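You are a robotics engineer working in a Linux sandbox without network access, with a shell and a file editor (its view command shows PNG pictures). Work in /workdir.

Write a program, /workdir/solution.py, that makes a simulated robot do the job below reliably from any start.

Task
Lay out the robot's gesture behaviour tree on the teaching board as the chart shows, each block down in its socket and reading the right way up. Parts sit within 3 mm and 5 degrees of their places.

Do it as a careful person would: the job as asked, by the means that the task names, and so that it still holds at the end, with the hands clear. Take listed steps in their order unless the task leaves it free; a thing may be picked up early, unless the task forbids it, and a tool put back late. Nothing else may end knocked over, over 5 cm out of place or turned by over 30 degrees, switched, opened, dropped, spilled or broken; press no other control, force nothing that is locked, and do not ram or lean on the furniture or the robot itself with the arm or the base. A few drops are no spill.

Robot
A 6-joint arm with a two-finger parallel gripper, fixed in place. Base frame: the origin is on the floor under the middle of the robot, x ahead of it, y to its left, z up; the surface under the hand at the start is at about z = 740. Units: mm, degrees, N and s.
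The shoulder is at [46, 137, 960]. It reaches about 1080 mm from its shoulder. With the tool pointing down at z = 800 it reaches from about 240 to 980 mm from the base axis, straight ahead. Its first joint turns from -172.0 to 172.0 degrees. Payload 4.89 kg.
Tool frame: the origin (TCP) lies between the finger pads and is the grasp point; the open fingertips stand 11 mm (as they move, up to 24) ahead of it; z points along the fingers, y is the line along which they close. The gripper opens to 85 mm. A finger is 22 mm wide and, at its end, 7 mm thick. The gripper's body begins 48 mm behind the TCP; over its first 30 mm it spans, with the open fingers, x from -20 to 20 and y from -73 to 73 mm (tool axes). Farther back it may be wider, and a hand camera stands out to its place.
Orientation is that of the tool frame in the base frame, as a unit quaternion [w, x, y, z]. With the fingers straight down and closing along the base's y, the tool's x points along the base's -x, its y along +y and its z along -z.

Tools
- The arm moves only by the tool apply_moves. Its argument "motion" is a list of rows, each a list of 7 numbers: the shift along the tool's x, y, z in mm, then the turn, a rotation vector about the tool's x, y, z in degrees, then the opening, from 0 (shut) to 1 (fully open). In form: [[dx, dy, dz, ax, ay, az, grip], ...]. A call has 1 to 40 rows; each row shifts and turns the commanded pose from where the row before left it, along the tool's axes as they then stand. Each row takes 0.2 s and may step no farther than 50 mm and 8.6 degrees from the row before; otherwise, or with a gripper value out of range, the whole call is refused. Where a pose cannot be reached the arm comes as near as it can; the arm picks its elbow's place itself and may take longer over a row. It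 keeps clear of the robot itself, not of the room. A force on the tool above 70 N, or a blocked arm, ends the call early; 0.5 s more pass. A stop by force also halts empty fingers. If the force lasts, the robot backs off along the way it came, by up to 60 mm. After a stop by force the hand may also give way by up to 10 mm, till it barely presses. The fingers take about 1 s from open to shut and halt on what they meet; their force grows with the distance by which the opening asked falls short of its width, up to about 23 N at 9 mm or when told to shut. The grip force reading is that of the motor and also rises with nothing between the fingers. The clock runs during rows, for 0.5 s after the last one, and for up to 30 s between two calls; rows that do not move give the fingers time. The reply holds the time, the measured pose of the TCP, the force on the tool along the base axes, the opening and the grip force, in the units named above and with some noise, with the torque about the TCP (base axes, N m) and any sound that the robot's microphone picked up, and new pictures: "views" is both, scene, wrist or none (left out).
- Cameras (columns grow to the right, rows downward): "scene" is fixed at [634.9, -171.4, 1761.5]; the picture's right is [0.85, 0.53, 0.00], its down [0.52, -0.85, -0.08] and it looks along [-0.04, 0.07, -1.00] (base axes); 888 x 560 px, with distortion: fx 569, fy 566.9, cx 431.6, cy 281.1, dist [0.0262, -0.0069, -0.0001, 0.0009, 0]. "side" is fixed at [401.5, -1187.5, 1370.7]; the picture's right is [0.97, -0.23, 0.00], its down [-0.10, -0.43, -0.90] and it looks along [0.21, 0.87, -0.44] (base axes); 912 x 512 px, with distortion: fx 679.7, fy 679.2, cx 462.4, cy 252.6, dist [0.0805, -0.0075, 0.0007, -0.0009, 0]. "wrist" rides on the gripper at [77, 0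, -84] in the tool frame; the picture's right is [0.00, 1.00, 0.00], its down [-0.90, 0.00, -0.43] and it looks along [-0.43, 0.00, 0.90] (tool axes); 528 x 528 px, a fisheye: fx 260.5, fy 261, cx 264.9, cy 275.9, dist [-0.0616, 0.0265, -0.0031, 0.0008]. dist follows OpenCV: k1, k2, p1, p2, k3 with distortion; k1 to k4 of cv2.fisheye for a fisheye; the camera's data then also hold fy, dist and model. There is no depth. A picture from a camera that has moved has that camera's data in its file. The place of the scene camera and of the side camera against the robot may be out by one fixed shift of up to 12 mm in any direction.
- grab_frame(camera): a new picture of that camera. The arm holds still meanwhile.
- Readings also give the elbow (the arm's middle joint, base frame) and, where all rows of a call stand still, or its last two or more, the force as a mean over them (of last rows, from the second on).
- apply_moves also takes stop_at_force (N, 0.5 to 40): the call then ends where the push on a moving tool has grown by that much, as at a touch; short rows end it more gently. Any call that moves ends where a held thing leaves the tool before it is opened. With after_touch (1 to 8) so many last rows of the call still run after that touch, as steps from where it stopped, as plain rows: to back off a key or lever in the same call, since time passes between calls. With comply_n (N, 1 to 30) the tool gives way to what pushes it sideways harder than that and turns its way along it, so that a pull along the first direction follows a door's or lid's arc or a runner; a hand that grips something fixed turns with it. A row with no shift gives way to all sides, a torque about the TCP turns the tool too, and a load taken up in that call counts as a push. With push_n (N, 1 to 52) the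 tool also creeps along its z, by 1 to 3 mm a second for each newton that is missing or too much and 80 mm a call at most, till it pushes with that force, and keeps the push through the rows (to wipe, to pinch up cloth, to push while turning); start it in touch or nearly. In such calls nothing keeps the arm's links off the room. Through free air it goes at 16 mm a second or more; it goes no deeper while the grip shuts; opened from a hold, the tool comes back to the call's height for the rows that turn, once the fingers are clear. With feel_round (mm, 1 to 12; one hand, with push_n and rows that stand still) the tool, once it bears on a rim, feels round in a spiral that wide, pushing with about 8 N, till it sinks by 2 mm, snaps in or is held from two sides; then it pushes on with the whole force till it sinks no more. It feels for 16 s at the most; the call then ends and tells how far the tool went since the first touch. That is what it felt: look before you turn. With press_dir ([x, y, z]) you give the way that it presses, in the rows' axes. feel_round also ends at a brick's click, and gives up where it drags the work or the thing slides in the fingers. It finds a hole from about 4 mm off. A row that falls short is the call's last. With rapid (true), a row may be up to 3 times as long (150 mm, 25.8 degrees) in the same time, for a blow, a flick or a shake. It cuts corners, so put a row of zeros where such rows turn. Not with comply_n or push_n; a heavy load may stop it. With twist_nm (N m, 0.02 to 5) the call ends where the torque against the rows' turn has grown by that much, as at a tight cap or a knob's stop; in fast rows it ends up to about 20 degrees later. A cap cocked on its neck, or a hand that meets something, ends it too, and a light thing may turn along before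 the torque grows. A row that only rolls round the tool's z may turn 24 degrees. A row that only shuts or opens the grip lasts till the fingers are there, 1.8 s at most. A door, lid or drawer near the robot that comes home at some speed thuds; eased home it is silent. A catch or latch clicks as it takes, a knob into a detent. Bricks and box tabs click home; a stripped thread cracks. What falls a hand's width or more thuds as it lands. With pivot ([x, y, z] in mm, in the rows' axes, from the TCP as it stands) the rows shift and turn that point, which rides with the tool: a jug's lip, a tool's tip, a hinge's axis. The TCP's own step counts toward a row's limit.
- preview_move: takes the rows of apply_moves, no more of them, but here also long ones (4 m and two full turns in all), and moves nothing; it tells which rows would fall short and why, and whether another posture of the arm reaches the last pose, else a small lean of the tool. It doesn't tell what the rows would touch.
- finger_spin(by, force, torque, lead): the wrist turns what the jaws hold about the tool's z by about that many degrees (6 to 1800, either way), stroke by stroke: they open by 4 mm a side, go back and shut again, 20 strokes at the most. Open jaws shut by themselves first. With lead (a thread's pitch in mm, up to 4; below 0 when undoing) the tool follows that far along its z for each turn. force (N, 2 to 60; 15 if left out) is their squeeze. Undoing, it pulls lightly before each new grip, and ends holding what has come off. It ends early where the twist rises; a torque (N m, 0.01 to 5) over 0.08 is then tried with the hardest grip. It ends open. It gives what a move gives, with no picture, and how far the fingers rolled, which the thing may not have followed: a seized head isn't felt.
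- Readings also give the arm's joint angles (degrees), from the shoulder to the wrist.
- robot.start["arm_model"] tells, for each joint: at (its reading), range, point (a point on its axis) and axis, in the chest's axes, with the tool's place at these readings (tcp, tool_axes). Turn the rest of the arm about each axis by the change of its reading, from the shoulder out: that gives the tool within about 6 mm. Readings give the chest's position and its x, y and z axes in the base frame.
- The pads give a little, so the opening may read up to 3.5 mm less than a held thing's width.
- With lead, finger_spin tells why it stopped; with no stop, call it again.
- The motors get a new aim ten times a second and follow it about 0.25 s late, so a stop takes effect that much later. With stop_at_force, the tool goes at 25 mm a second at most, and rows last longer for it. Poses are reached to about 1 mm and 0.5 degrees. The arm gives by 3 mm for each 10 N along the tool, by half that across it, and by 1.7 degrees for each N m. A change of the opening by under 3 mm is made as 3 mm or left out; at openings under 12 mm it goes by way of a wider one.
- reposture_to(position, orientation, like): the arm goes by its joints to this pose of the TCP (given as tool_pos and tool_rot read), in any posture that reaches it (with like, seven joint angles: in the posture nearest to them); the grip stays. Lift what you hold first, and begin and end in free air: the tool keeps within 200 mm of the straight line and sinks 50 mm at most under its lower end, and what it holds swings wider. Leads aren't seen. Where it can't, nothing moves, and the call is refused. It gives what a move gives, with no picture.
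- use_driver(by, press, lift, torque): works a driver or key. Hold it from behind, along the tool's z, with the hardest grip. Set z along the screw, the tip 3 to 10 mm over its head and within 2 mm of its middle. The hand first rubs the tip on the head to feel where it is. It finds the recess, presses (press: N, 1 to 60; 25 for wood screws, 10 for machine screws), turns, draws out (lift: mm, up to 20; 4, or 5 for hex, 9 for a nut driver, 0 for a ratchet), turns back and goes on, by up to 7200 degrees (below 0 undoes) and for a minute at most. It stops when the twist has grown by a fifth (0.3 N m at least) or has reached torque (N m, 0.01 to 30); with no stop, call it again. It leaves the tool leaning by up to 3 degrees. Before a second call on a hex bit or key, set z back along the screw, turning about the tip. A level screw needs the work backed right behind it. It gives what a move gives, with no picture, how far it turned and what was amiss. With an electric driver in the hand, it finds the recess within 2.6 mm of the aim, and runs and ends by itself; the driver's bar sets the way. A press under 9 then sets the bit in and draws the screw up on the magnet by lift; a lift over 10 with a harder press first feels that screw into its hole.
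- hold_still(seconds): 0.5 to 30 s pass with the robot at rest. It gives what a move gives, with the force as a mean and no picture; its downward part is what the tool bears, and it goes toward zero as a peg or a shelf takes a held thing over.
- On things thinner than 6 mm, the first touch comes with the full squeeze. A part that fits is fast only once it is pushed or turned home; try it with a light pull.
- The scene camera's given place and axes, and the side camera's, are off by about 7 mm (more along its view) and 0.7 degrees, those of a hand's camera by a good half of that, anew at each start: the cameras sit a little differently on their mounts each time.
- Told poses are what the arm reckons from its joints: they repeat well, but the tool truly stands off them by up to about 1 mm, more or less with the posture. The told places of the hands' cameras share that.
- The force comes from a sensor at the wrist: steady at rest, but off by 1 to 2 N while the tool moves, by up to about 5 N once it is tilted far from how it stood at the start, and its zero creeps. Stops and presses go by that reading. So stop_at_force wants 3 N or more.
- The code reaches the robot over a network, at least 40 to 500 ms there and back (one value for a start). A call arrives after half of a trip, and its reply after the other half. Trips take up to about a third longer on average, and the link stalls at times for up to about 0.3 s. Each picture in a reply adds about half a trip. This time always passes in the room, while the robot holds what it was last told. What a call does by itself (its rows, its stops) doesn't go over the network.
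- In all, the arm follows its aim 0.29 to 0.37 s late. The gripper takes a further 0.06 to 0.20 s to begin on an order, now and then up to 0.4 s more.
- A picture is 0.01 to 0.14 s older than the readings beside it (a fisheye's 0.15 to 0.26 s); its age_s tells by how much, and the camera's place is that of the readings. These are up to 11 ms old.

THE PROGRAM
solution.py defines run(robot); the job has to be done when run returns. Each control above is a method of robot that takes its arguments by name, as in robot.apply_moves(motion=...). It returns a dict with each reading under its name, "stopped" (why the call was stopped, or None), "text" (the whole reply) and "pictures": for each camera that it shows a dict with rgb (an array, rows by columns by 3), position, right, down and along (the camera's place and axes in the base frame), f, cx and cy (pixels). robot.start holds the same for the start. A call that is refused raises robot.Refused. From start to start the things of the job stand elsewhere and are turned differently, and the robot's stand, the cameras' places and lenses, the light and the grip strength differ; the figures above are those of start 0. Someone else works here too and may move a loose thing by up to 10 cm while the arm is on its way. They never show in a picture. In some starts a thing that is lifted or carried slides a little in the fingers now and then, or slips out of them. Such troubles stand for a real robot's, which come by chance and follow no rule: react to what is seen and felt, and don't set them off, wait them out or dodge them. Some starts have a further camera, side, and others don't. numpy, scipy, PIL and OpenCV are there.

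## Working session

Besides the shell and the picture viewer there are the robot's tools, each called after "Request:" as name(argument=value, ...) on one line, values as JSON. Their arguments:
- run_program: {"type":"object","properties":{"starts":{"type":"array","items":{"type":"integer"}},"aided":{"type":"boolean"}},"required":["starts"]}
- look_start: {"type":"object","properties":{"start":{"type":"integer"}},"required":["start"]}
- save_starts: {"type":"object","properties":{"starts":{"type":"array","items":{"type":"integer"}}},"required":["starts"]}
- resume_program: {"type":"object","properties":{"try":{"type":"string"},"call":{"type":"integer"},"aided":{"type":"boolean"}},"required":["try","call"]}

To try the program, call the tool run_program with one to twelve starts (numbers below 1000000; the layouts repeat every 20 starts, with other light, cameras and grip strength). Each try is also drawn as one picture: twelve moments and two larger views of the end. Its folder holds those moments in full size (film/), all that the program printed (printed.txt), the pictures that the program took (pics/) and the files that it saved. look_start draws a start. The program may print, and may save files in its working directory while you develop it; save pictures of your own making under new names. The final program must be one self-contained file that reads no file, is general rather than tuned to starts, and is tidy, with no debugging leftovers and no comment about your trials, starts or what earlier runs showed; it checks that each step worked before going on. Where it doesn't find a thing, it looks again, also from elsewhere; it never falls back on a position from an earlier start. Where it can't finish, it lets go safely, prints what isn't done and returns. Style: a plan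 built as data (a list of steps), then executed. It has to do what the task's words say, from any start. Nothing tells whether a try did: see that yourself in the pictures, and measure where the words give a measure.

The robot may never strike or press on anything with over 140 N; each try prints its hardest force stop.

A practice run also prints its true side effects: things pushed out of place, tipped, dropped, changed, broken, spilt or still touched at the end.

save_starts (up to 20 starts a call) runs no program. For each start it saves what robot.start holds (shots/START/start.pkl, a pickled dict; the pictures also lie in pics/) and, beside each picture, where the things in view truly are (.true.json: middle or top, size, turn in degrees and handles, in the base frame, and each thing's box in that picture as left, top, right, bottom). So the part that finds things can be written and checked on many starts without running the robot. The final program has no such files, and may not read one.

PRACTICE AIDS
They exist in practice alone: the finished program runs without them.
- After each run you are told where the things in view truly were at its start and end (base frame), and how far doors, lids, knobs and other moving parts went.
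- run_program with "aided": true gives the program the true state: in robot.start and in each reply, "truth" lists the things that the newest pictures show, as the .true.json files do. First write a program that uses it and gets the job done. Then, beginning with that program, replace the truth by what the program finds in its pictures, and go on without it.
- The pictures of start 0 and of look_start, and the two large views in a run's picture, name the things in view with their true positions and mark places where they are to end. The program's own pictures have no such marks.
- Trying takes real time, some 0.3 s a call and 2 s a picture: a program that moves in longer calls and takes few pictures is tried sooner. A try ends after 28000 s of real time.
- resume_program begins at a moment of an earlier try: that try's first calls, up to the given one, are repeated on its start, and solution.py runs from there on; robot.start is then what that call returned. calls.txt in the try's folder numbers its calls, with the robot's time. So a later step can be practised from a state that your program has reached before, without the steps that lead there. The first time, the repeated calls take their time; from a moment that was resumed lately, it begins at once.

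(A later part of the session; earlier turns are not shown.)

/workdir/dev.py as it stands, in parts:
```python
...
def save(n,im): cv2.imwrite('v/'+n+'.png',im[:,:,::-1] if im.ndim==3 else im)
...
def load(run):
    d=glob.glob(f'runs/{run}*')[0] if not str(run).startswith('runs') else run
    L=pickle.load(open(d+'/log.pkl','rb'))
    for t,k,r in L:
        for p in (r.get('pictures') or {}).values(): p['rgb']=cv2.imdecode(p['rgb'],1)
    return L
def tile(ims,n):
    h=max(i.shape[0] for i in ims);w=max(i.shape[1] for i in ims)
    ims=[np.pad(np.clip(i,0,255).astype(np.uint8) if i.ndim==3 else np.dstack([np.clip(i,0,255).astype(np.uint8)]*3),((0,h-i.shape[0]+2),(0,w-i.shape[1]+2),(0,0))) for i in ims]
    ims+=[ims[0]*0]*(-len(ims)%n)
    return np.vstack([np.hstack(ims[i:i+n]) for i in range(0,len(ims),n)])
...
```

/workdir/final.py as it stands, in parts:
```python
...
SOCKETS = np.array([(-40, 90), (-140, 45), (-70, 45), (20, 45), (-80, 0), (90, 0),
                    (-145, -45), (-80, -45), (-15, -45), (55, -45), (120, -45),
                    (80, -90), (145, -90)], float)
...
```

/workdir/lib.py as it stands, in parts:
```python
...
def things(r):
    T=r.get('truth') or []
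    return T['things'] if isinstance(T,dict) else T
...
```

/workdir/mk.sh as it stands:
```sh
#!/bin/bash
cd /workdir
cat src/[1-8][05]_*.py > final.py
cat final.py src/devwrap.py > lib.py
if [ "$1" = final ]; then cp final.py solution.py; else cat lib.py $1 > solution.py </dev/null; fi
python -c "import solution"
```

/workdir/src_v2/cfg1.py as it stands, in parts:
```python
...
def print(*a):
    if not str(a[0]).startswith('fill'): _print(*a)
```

View /workdir/runs/014_start105/film.png

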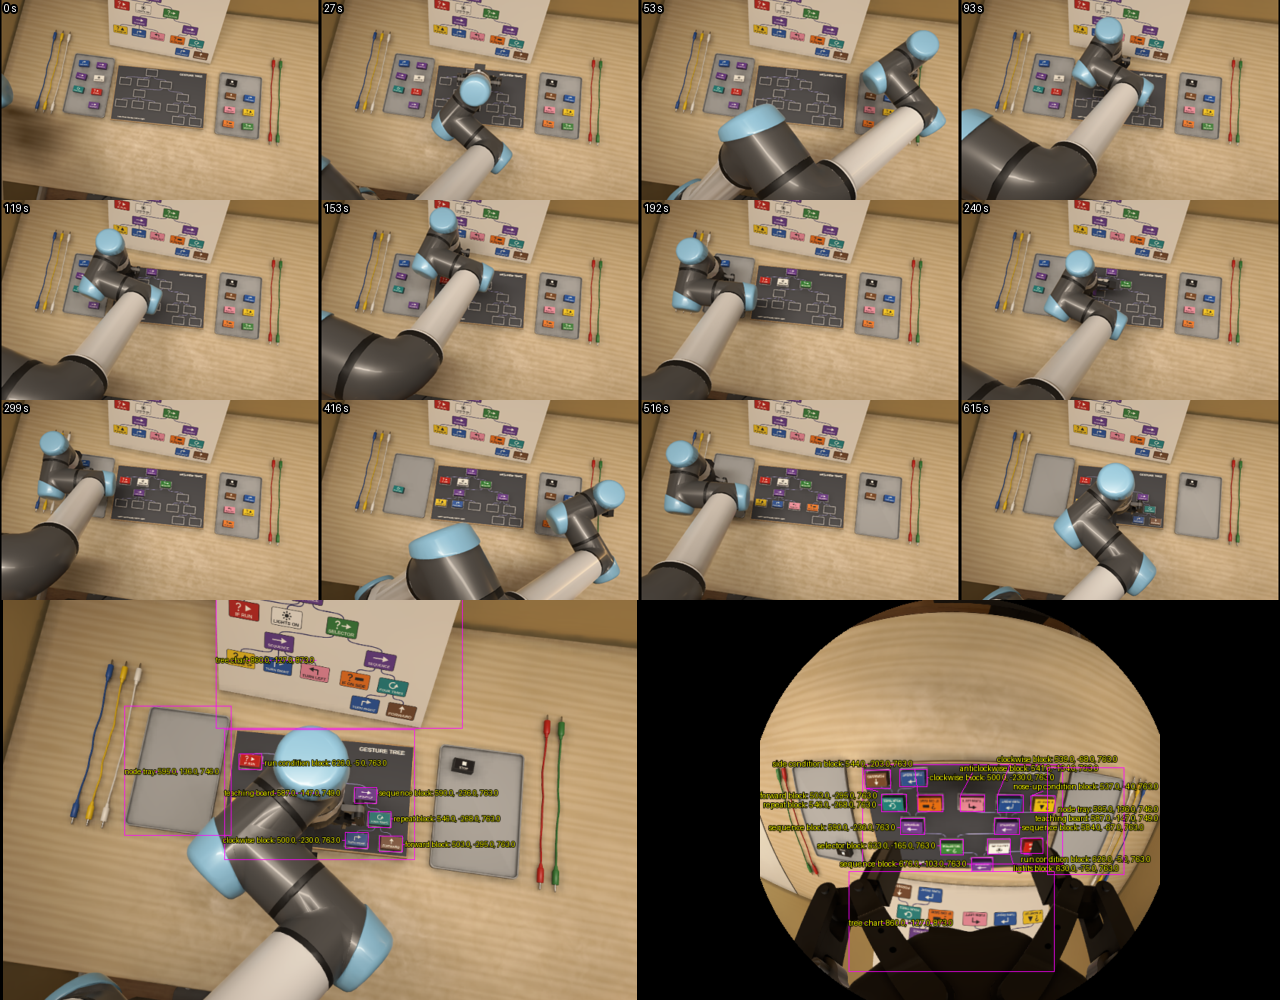

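```bash
cd /workdir && cat > check.py <<'E'
import sys,numpy as np
from final import SOCKETS
NAMES=['sequence','run','lights','selector','sequence','sequence','nose','cw','acw','side','repeat','cw','forward']
for line in sys.stdin:
    if not line.strip(): continue
    s,rest=line.split(':'); P=np.array([[float(x) for x in p.split()] for p in rest.split(',')])
    b,P=P[0],P[1:]; a=np.radians(b[2]); R=np.array([[np.cos(a),-np.sin(a)],[np.sin(a),np.cos(a)]])
    G=SOCKETS@R.T+b[:2]
    m=[min((i for i in range(13) if NAMES[i]==NAMES[k]),key=lambda i:np.linalg.norm(G[i]-P[k,:2])) for k in range(13)]
    d=np.linalg.norm(G[m]-P[:,:2],axis=1)
    # the board's turn is only told to a whole degree: best turn within that rounding
    best=min(np.linalg.norm((SOCKETS@np.array([[np.cos(t),-np.sin(t)],[np.sin(t),np.cos(t)]]).T+b[:2])[m]-P[:,:2],axis=1).max() for t in a+np.radians(np.linspace(-.5,.5,21)))
    print(s,'distinct',len(set(m)),'max mm %.1f (%.1f within rounding of the turn)'%(d.max(),best),'max deg',np.abs(P[:,2]-b[2]).max())
E
python check.py <<'E'
100: 657 -110 -93, 749 -76 -93, 710 27 -93, 706 -43 -94, 701 -133 -93, 651 -200 -93, 661 -31 -94, 620 37 -93, 617 -28 -94, 613 -92 -93, 609 -162 -94, 604 -227 -94, 562 -185 -93, 558 -249 -93
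101: 665 -101 -91, 755 -61 -91, 712 39 -91, 711 -31 -90, 710 -121 -91, 665 -190 -91, 666 -20 -90, 622 45 -90, 574 -179 -90, 621 -85 -91, 620 -155 -91, 619 -220 -90, 621 -20 -91, 573 -245 -91
102: 649 -251 -87, 645 -171 -87, 687 -109 -87, 691 -179 -87, 694 -269 -87, 653 -341 -87, 737 -207 -87, 598 -108 -88, 562 -335 -87, 603 -238 -87, 606 -308 -87, 609 -373 -88, 600 -173 -88, 566 -400 -87
103: 648 -195 -86, 642 -115 -86, 683 -52 -86, 688 -122 -86, 694 -212 -86, 654 -285 -86, 735 -149 -86, 593 -53 -86, 563 -281 -86, 602 -183 -86, 606 -253 -86, 611 -318 -86, 598 -118 -86, 568 -346 -86
104: 583 -150 -91, 674 -111 -91, 631 -11 -91, 629 -80 -91, 628 -170 -91, 582 -239 -91, 585 -69 -91, 541 -4 -91, 492 -228 -91, 539 -134 -91, 537 -204 -91, 536 -269 -91, 540 -69 -91, 490 -293 -91
105: 587 -147 -88, 584 -67 -88, 626 -5 -88, 630 -75 -88, 633 -165 -87, 590 -236 -88, 676 -103 -88, 537 -4 -88, 500 -230 -88, 541 -134 -88, 544 -203 -88, 546 -268 -88, 539 -68 -88, 503 -295 -88
106: 614 -65 -94, 707 -31 -94, 669 72 -94, 665 2 -94, 658 -88 -94, 608 -155 -94, 620 15 -94, 580 83 -94, 575 18 -94, 571 -47 -94, 566 -117 -94, 562 -182 -94, 519 -138 -94, 515 -204 -94
107: 658 -116 -92, 750 -80 -92, 709 22 -92, 706 -48 -92, 702 -137 -93, 654 -206 -92, 662 -36 -92, 620 31 -92, 616 -34 -92, 614 -99 -92, 611 -168 -92, 608 -234 -92, 565 -192 -93, 562 -256 -93
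108: 613 -219 -85, 607 -139 -85, 648 -76 -86, 653 -146 -85, 660 -236 -85, 621 -309 -85, 700 -172 -86, 557 -78 -86, 562 -143 -85, 567 -208 -86, 573 -277 -85, 578 -342 -85, 530 -307 -86, 536 -371 -86
109: 657 -158 -95, 750 -127 -95, 716 -23 -95, 708 -93 -95, 700 -183 -95, 649 -248 -96, 665 -78 -96, 627 -10 -95, 620 -75 -95, 614 -139 -95, 607 -209 -95, 601 -273 -95, 560 -229 -95, 554 -295 -96
E
ls runs/014_start103/pics | grep wrist.png | head -24 | tr '\n' ' '; ls runs/014_start108/pics | grep wrist.png | tr '\n' ' '
```

```text
100 distinct 13 max mm 1.9 (1.1 within rounding of the turn) max deg 1.0
101 distinct 13 max mm 1.9 (1.3 within rounding of the turn) max deg 1.0
102 distinct 13 max mm 1.6 (0.8 within rounding of the turn) max deg 1.0
103 distinct 13 max mm 0.9 (0.8 within rounding of the turn) max deg 0.0
104 distinct 13 max mm 1.2 (1.2 within rounding of the turn) max deg 0.0
105 distinct 13 max mm 1.2 (1.0 within rounding of the turn) max deg 1.0
106 distinct 13 max mm 1.3 (1.3 within rounding of the turn) max deg 0.0
107 distinct 13 max mm 2.0 (1.0 within rounding of the turn) max deg 1.0
108 distinct 13 max mm 2.4 (1.3 within rounding of the turn) max deg 1.0
109 distinct 13 max mm 2.2 (1.3 within rounding of the turn) max deg 1.0
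000_wrist.png 001_wrist.png 003_wrist.png 004_wrist.png 006_wrist.png 007_wrist.png 009_wrist.png 010_wrist.png 012_wrist.png 013_wrist.png 015_wrist.png 016_wrist.png 017_wrist.png 020_wrist.png 022_wrist.png 024_wrist.png 026_wrist.png 030_wrist.png 033_wrist.png 042_wrist.png 044_wrist.png 046_wrist.png 048_wrist.png 049_wrist.png 000_wrist.png 001_wrist.png 003_wrist.png 004_wrist.png 006_wrist.png 007_wrist.png 009_wrist.png 010_wrist.png 012_wrist.png 013_wrist.png 015_wrist.png 016_wrist.png 017_wrist.png 020_wrist.png 022_wrist.png 024_wrist.png 025_wrist.png 027_wrist.png 031_wrist.png 034_wrist.png 043_wrist.png 045_wrist.png 046_wrist.png 048_wrist.png 052_wrist.png 055_wrist.png 062_wrist.png 063_wrist.png 065_wrist.png 066_wrist.png 070_wrist.png 072_wrist.png 078_wrist.png 080_wrist.png 081_wrist.png 082_wrist.png 086_wrist.png 089_wrist.png 096_wrist.png 097_wrist.png 098_wrist.png 100_wrist.png 103_wrist.png 106_wrist.png 112_wrist.png 113_wrist.png 114_wrist.png 115_wrist.png 119_wrist.png 121_wrist.png 127_wrist.png 128_wrist.png 129_wrist.png 130_wrist.png 134_wrist.png 137_wrist.png 139_wrist.png 140_wrist.png 141_wrist.png 142_wrist.png 143_wrist.png 147_wrist.png 156_wrist.png 157_wrist.png 158_wrist.png 162_wrist.png 164_wrist.png 169_wrist.png 171_wrist.png 172_wrist.png 173_wrist.png 176_wrist.png 179_wrist.png 184_wrist.png 185_wrist.png 186_wrist.png 188_wrist.png 191_wrist.png 193_wrist.png 199_wrist.png 200_wrist.png 201_wrist.png 202_wrist.png 205_wrist.png 208_wrist.png 213_wrist.png 214_wrist.png 215_wrist.png 216_wrist.png 220_wrist.png 222_wrist.png 227_wrist.png 228_wrist.png 229_wrist.png 231_wrist.png 234_wrist.png 236_wrist.png 241_wrist.png 243_wrist.png 244_wrist.png 245_wrist.png 248_wrist.png 250_wrist.png 256_wrist.png 257_wrist.png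 258_wrist.png 259_wrist.png 260_wrist.png 261_wrist.png 
```

```bash
cd /workdir && cat > t39.py <<'E'
from dev import *
import sys,json
run=sys.argv[1]
ims=[]
for i in sys.argv[2:]:
    im=cv2.imread(f'{run}/pics/{int(i):03d}_wrist.png')[:,:,::-1].copy(); cv2.putText(im,i,(5,20),0,.7,(255,255,0),2); ims.append(im)
save('a',tile(ims,3))
E
python t39.py runs/014_start103 24 26 30 33 42 44 && cp v/a.png v/b.png; python - <<'E'
import json,glob
for s,(a,b) in ((103,(20,70)),(108,(110,175))):
  for f in sorted(glob.glob(f'runs/014_start{s}/pics/*wrist.json')):
    i=int(f.split('/')[-1][:3])
    if a<=i<=b:
        d=json.load(open(f)); print(s,i,[round(x) for x in d['position']],end=' | ')
  print()
E
python t39.py runs/014_start108 129 130 134 137 139 140
```

```text
103 20 [622, 102, 951] | 103 22 [650, -498, 953] | 103 24 [718, 96, 907] | 103 26 [651, 51, 908] | 103 30 [650, 51, 854] | 103 33 [664, -157, 895] | 103 42 [724, -103, 908] | 103 44 [659, -153, 908] | 103 46 [724, -102, 909] | 103 48 [660, -153, 908] | 103 49 [608, 96, 907] | 103 51 [541, 48, 908] | 103 55 [541, 47, 856] | 103 57 [608, -54, 896] | 103 64 [674, -6, 908] | 103 65 [608, -55, 908] | 103 66 [660, 96, 908] | 103 68 [597, 47, 908] | 
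108 112 [596, -95, 908] | 108 113 [531, -146, 908] | 108 114 [668, 169, 909] | 108 115 [596, 127, 909] | 108 119 [595, 126, 856] | 108 121 [547, -315, 897] | 108 127 [609, -264, 909] | 108 128 [544, -315, 909] | 108 129 [608, -497, 908] | 108 130 [542, -544, 909] | 108 134 [542, -544, 856] | 108 137 [602, -543, 953] | 108 139 [548, -487, 953] | 108 140 [557, -607, 953] | 108 141 [662, -539, 953] | 108 142 [547, -536, 909] | 108 143 [591, -605, 909] | 108 147 [592, -604, 858] | 108 156 [386, -194, 909] | 108 157 [394, -283, 909] | 108 158 [322, -244, 909] | 108 162 [322, -245, 853] | 108 164 [480, -85, 897] | 108 169 [545, -34, 909] | 108 171 [482, -85, 909] | 108 172 [668, -496, 911] | 108 173 [598, -539, 909] | 
```

View /workdir/v/b.png

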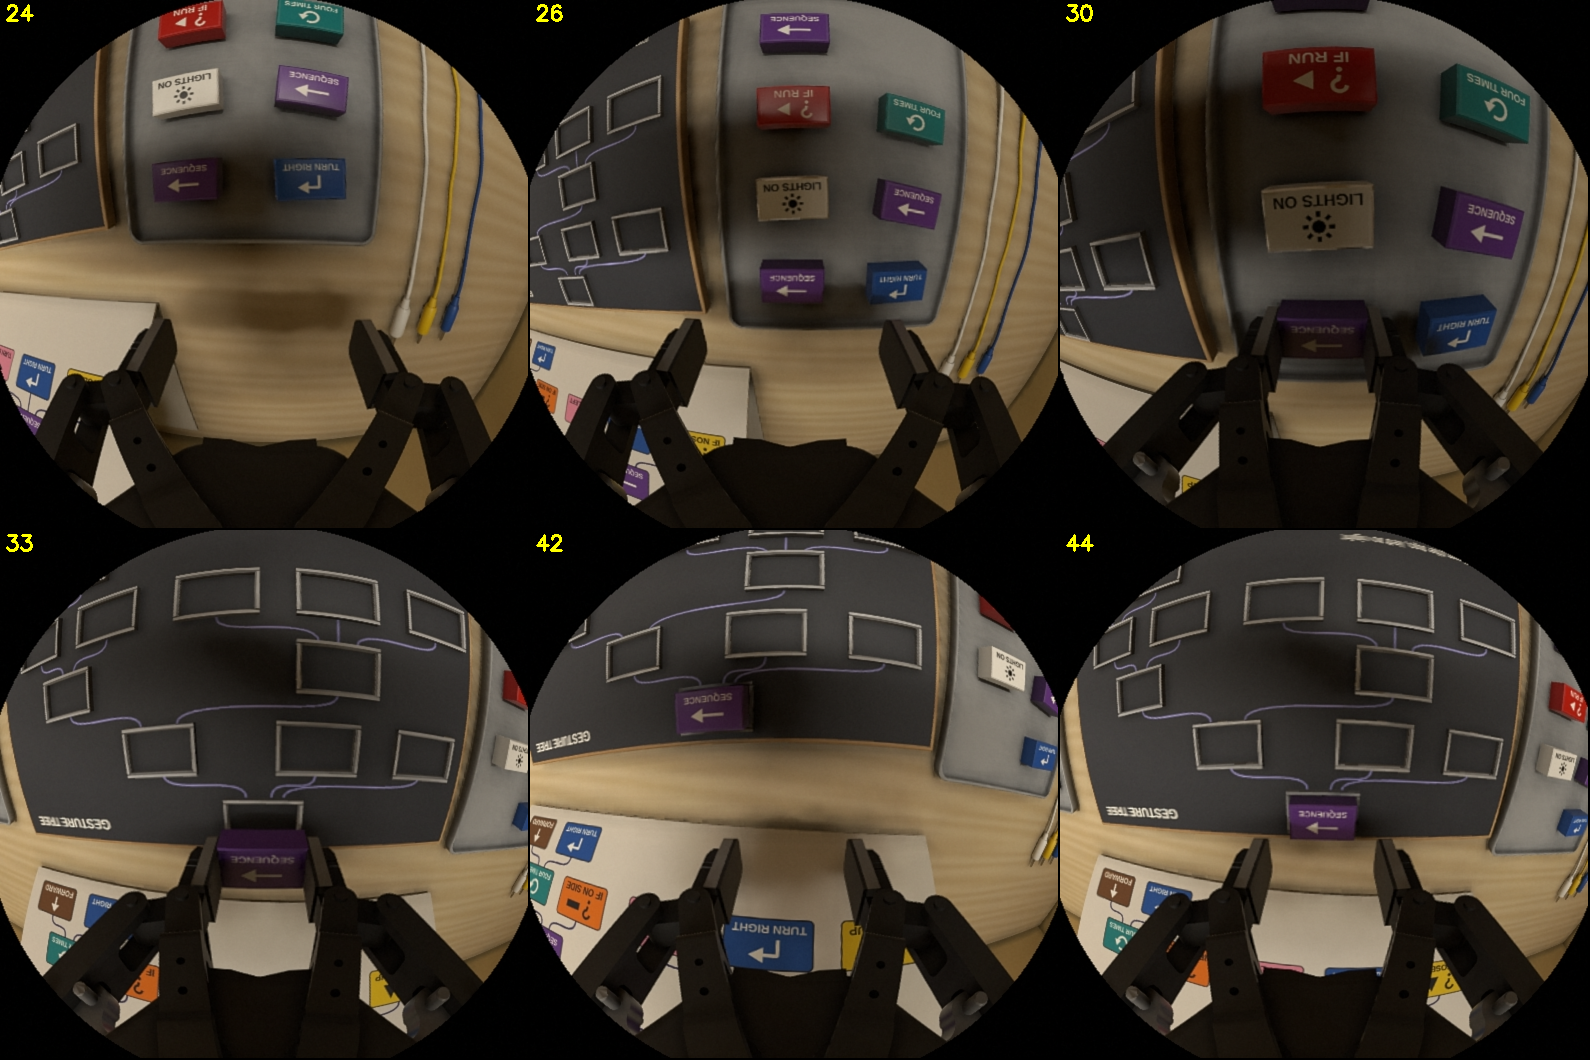

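View /workdir/v/a.png

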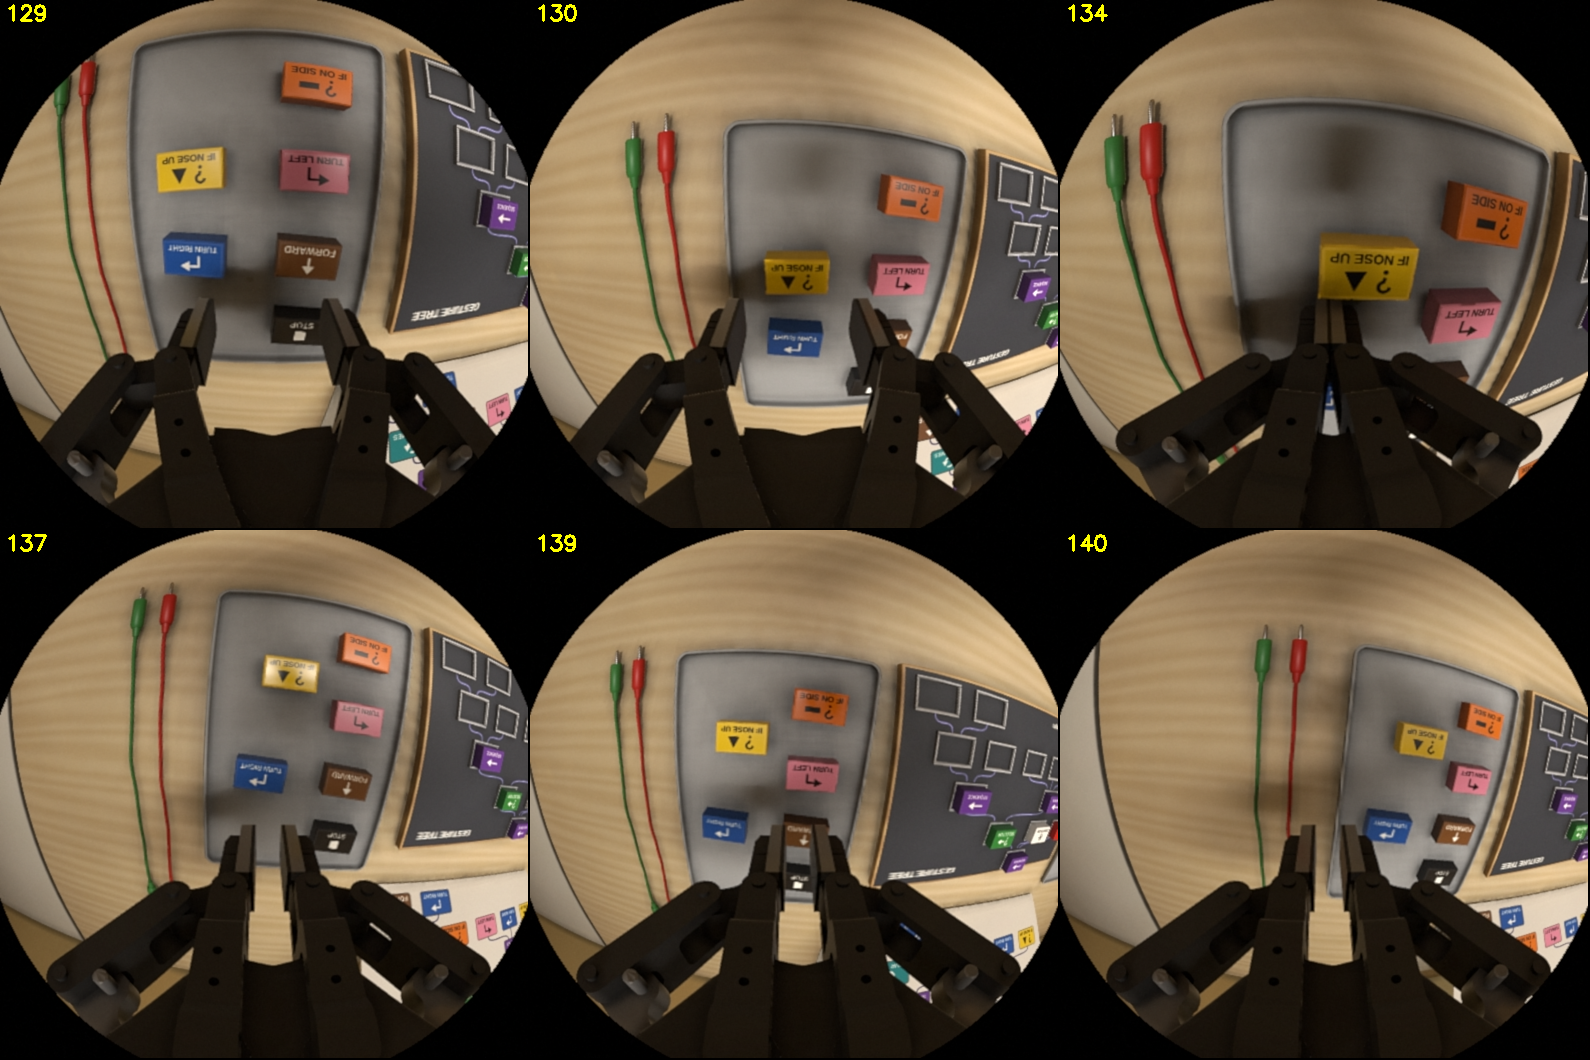

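```bash
cd /workdir && cp final.py final_014.py && ./mk.sh
```

```text
(no output)
```

Request:
run_program(starts=[103,102], aided=true)

```text
start 103: the program ran to its end; ended at 516 s after 194 calls; force stops 0; side effects: none; picture: runs/015_start103/film.png
truly, at the start (base frame, mm): teaching board middle [652.0, -198.0, 749.0], turned -87.0 degrees; sequence block middle [563.0, 50.0, 753.0], turned -89.0 degrees; run condition block middle [618.0, 50.0, 753.0], turned -88.0 degrees; lights block middle [673.0, 50.0, 753.0], turned -87.0 degrees; selector block middle [563.0, -542.0, 753.0], turned -87.0 degrees; sequence block middle [673.0, 122.0, 753.0], turned -95.0 degrees; sequence block middle [728.0, 50.0, 753.0], turned -90.0 degrees; nose-up condition block middle [618.0, -542.0, 753.0], turned -89.0 degrees; clockwise block middle [673.0, -542.0, 753.0], turned -93.0 degrees; anticlockwise block middle [618.0, -470.0, 753.0], turned -89.0 degrees; side condition block middle [563.0, -470.0, 753.0], turned -92.0 degrees; repeat block middle [618.0, 122.0, 753.0], turned -94.0 degrees; clockwise block middle [728.0, 122.0, 753.0], turned -85.0 degrees; forward block middle [673.0, -470.0, 753.0], turned -93.0 degrees; white jack plug middle [532.0, 211.0, 746.0], turned -90.0 degrees; yellow jack plug middle [532.0, 241.0, 746.0], turned -90.0 degrees
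truly, at the end (base frame, mm): teaching board middle [651.0, -195.0, 749.0], turned -87.0 degrees; sequence block middle [647.0, -115.0, 763.0], turned -87.0 degrees; run condition block middle [689.0, -53.0, 763.0], turned -87.0 degrees; lights block middle [693.0, -123.0, 763.0], turned -87.0 degrees; selector block middle [697.0, -213.0, 763.0], turned -87.0 degrees; sequence block middle [656.0, -285.0, 763.0], turned -87.0 degrees; sequence block middle [739.0, -151.0, 763.0], turned -87.0 degrees; nose-up condition block middle [599.0, -52.0, 763.0], turned -87.0 degrees; clockwise block middle [565.0, -279.0, 763.0], turned -87.0 degrees; anticlockwise block middle [605.0, -182.0, 763.0], turned -87.0 degrees; side condition block middle [609.0, -252.0, 763.0], turned -87.0 degrees; repeat block middle [612.0, -317.0, 763.0], turned -87.0 degrees; clockwise block middle [602.0, -117.0, 763.0], turned -87.0 degrees; forward block middle [568.0, -344.0, 763.0], turned -87.0 degrees; node tray middle [645.0, 86.0, 746.0], turned -90.0 degrees; tree chart middle [918.0, -196.0, 873.0], turned -89.0 degrees
All blocks are in their sockets.
TRUTH ok cpu 40

start 102: the program ran to its end; ended at 451 s after 192 calls; force stops 0; side effects: none; picture: runs/015_start102/film.png
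truly, at the start (base frame, mm): teaching board middle [650.0, -255.0, 749.0], turned -87.0 degrees; sequence block middle [563.0, 0.0, 753.0], turned -89.0 degrees; run condition block middle [618.0, 0.0, 753.0], turned -88.0 degrees; lights block middle [673.0, 0.0, 753.0], turned -87.0 degrees; selector block middle [563.0, -592.0, 753.0], turned -87.0 degrees; sequence block middle [673.0, 72.0, 753.0], turned -95.0 degrees; sequence block middle [728.0, 0.0, 753.0], turned -90.0 degrees; nose-up condition block middle [618.0, -592.0, 753.0], turned -89.0 degrees; clockwise block middle [673.0, -592.0, 753.0], turned -93.0 degrees; anticlockwise block middle [618.0, -520.0, 753.0], turned -89.0 degrees; side condition block middle [563.0, -520.0, 753.0], turned -92.0 degrees; repeat block middle [618.0, 72.0, 753.0], turned -94.0 degrees; clockwise block middle [728.0, 72.0, 753.0], turned -85.0 degrees; forward block middle [673.0, -520.0, 753.0], turned -93.0 degrees; red jack plug middle [532.0, -681.0, 746.0], turned -90.0 degrees; green jack plug middle [532.0, -709.0, 746.0], turned -90.0 degrees
truly, at the end (base frame, mm): teaching board middle [650.0, -255.0, 749.0], turned -87.0 degrees; sequence block middle [646.0, -175.0, 763.0], turned -87.0 degrees; run condition block middle [689.0, -113.0, 763.0], turned -87.0 degrees; lights block middle [692.0, -183.0, 763.0], turned -87.0 degrees; selector block middle [696.0, -274.0, 763.0], turned -88.0 degrees; sequence block middle [654.0, -345.0, 763.0], turned -87.0 degrees; sequence block middle [738.0, -211.0, 763.0], turned -88.0 degrees; nose-up condition block middle [599.0, -112.0, 763.0], turned -87.0 degrees; clockwise block middle [564.0, -339.0, 763.0], turned -88.0 degrees; anticlockwise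 block middle [605.0, -242.0, 763.0], turned -87.0 degrees; side condition block middle [607.0, -313.0, 763.0], turned -87.0 degrees; repeat block middle [611.0, -377.0, 763.0], turned -87.0 degrees; clockwise block middle [602.0, -178.0, 763.0], turned -87.0 degrees; forward block middle [567.0, -404.0, 763.0], turned -87.0 degrees; tree chart middle [910.0, -262.0, 873.0], turned -93.0 degrees; stop block middle [728.0, -520.0, 753.0], turned -94.0 degrees
All blocks are in their sockets.
TRUTH ok cpu 40
```

```bash
cd /workdir && grep -E "grip|down" runs/015_start103/txt.txt | cut -c1-210 | sed -e 's/  */ /g' | head -40; python - <<'E'
from dev import *
import lib
L=load('runs/015_start103'); last=None
for i,(t,k,r) in enumerate(L):
    b=[x for x in lib.things(r) if x['name']=='teaching board']
    if b and (b[0]['centre'],b[0]['yaw'])!=last: last=(b[0]['centre'],b[0]['yaw']); print(i,t,last)
    if 'insert' in t and (r['stopped'] or 'push_n' in k): print('   ',i,t,{a:b for a,b in k.items() if a!='motion'},r['tool_pos'],r['contact_force'],str(r['stopped'])[:150])
E
```

```text
23 fill0/insert0/aim0 | grip [ 0. -0.02 -0.15] [-0.16 0. 0. ] lk 0.97 0.73 err [ 0.21 -0.7 0.07]
25 fill0/insert0/release | down [-0.25 -0.71 0.18] [-0.1, -2.7, 2.5] None
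36 fill1/insert1/aim1 | grip [ 0. -0.08 -0.06] [ 0.06 -0. 0. ] lk 0.97 0.66 err [ 0.31 0.02 -0.41]
38 fill1/insert1/release | down [-0.18 -0.36 0.31] [-0.6, -0.2, 4.9] None
49 fill2/insert2/aim2 | grip [-0. 0.62 0.08] [-0.1 0. 0. ] lk 0.98 0.59 err [ 0.25 -0.57 -0.83]
51 fill2/insert2/release | down [ 0.1 -0.58 0.09] [0.0, -0.8, 0.6] stopped in row 6: the force on the tool changed by as much a
62 fill3/insert3/aim3 | grip [0. 0. 0.33] [-0.33 0. 0. ] lk 0.98 0.68 err [ 0.18 0.27 -0.13]
66 fill3/insert3/release | down [-1.95 2.38 1.09] [0.5, -0.4, 1.1] stopped in row 3: it sank and bears again, or is held from t
77 fill4/insert4/aim4 | grip [-0. -0.04 0.16] [-0.19 -0. 0. ] lk 0.97 0.74 err [-0.7 -0.66 0.34]
81 fill4/insert4/release | down [-0.96 -1.05 0.75] [-0.7, -0.8, 0.3] stopped in row 3: it sank and bears again, or is held from t
92 fill5/insert5/aim5 | grip [0. 0.05 0.07] [0.19 0. 0. ] lk 0.97 0.73 err [-0.89 -0.27 -0.01]
94 fill5/insert5/release | down [-0.45 -0.32 0.8 ] [-0.1, 0.1, 3.5] None
105 fill6/insert6/aim6 | grip [ 0. -0.05 -0.38] [ 0.12 -0. -0. ] lk 0.98 0.76 err [ 0.05 -0.57 0.08]
107 fill6/insert6/release | down [ 0.36 -0.13 0.09] [-0.2, 0.3, 0.3] stopped in row 6: the force on the tool changed by as much a
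118 fill7/insert7/aim7 | grip [-0. -0.01 0.04] [ 0.1 -0. -0. ] lk 0.95 0.63 err [-0.01 -0.39 -0.69]
120 fill7/insert7/release | down [ 0.06 -0.14 -0.07] [-0.1, -0.3, 0.4] stopped in row 6: the force on the tool changed by as much a
131 fill8/insert8/aim8 | grip [-0. 0.03 -0.12] [-0.22 0. 0. ] lk 0.97 0.77 err [ 0.1 -0.08 0.06]
133 fill8/insert8/release | down [ 0.51 -0.18 -0.13] [-0.5, -1.1, 1.9] None
144 fill9/insert9/aim9 | grip [ 0. -0.03 -0.04] [ 0.09 -0. 0. ] lk 0.97 0.69 err [ 0.2 0.14 -0.78]
146 fill9/insert9/release | down [ 0.43 -0.31 0.13] [-0.5, -0.8, 0.7] stopped in row 6: the force on the tool changed by as much a
157 fill10/insert10/aim10 | grip [-0. 0.04 0.21] [-0.02 -0. 0. ] lk 0.96 0.54 err [ 0.21 -0.18 0.29]
159 fill10/insert10/release | down [-0.31 -0.49 0.4 ] [-0.1, -0.6, 0.8] stopped in row 6: the force on the tool changed by as much a
170 fill11/insert11/aim11 | grip [ 0. -0.05 -0.3 ] [ 0.05 -0. 0. ] lk 0.96 0.63 err [-0.21 -0.36 -0.09]
172 fill11/insert11/release | down [-0.32 -0.54 0.53] [-0.8, -0.3, 0.5] stopped in row 6: the force on the tool changed by as much a
183 fill12/insert12/aim12 | grip [-0. 0.01 0.05] [-0.01 -0. 0. ] lk 0.93 0.77 err [-0.47 -0.25 -0.19]
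185 fill12/insert12/release | down [ 0. -0.42 0.72] [0.1, -0.1, 1.4] stopped in row 6: the force on the tool changed by as much a
0 start ([652.0, -198.0, 749.0], -87.0)
    50 fill2/insert2 {'views': 'none', 'stop_at_force': 5.0} [694.2, -125.8, 782.0] [0.0, -0.8, 0.6] stopped in row 6: the force on the tool changed by as much as was asked; the commanded pose now lies on the row's line, as far along as the tool got
    63 fill3/insert3 {'views': 'none', 'stop_at_force': 5.0} [698.8, -215.2, 784.7] [-1.3, -0.8, -0.7] stopped in row 5: the force on the tool changed by as much as was asked; the commanded pose now lies on the row's line, as far along as the tool got
    64 fill3/insert3 {'views': 'none', 'stop_at_force': 5.0} [698.8, -215.3, 784.3] [-0.1, -0.8, 0.5] stopped in row 4: the force on the tool changed by as much as was asked; the commanded pose now lies on the row's line, as far along as the tool got
65 fill3/insert3 ([651.0, -195.0, 749.0], -87.0)
    65 fill3/insert3 {'views': 'none', 'push_n': 8, 'feel_round': 3} [696.6, -212.6, 782.3] [0.5, -0.4, 1.1] stopped in row 3: it sank and bears again, or is held from two sides; the commanded pose is now the measured one
    78 fill4/insert4 {'views': 'none', 'stop_at_force': 5.0} [647.2, -115.0, 784.0] [-1.7, -2.1, -0.5] stopped in row 5: the force on the tool changed by as much as was asked; the commanded pose now lies on the row's line, as far along as the tool got
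    79 fill4/insert4 {'views': 'none', 'stop_at_force': 5.0} [647.4, -114.7, 784.5] [-1.1, -1.2, 0.2] stopped in row 3: the force on the tool changed by as much as was asked; the commanded pose now lies on the row's line, as far along as the tool got
    80 fill4/insert4 {'views': 'none', 'push_n': 8, 'feel_round': 3} [646.5, -115.6, 781.9] [-0.7, -0.8, 0.3] stopped in row 3: it sank and bears again, or is held from two sides; the commanded pose is now the measured one
    106 fill6/insert6 {'views': 'none', 'stop_at_force': 5.0} [600.1, -52.4, 782.3] [-0.2, 0.3, 0.3] stopped in row 6: the force on the tool changed by as much as was asked; the commanded pose now lies on the row's line, as far along as the tool got
    119 fill7/insert7 {'views': 'none', 'stop_at_force': 5.0} [602.6, -117.1, 782.0] [-0.1, -0.3, 0.4] stopped in row 6: the force on the tool changed by as much as was asked; the commanded pose now lies on the row's line, as far along as the tool got
    145 fill9/insert9 {'views': 'none', 'stop_at_force': 5.0} [609.0, -252.1, 782.7] [-0.5, -0.8, 0.7] stopped in row 6: the force on the tool changed by as much as was asked; the commanded pose now lies on the row's line, as far along as the tool got
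    158 fill10/insert10 {'views': 'none', 'stop_at_force': 5.0} [612.2, -317.2, 781.9] [-0.1, -0.6, 0.8] stopped in row 6: the force on the tool changed by as much as was asked; the commanded pose now lies on the row's line, as far along as the tool got
    171 fill11/insert11 {'views': 'none', 'stop_at_force': 5.0} [564.6, -279.7, 782.2] [-0.8, -0.3, 0.5] stopped in row 6: the force on the tool changed by as much as was asked; the commanded pose now lies on the row's line, as far along as the tool got
    184 fill12/insert12 {'views': 'none', 'stop_at_force': 5.0} [568.1, -344.4, 783.5] [0.1, -0.1, 1.4] stopped in row 6: the force on the tool changed by as much as was asked; the commanded pose now lies on the row's line, as far along as the tool got
```

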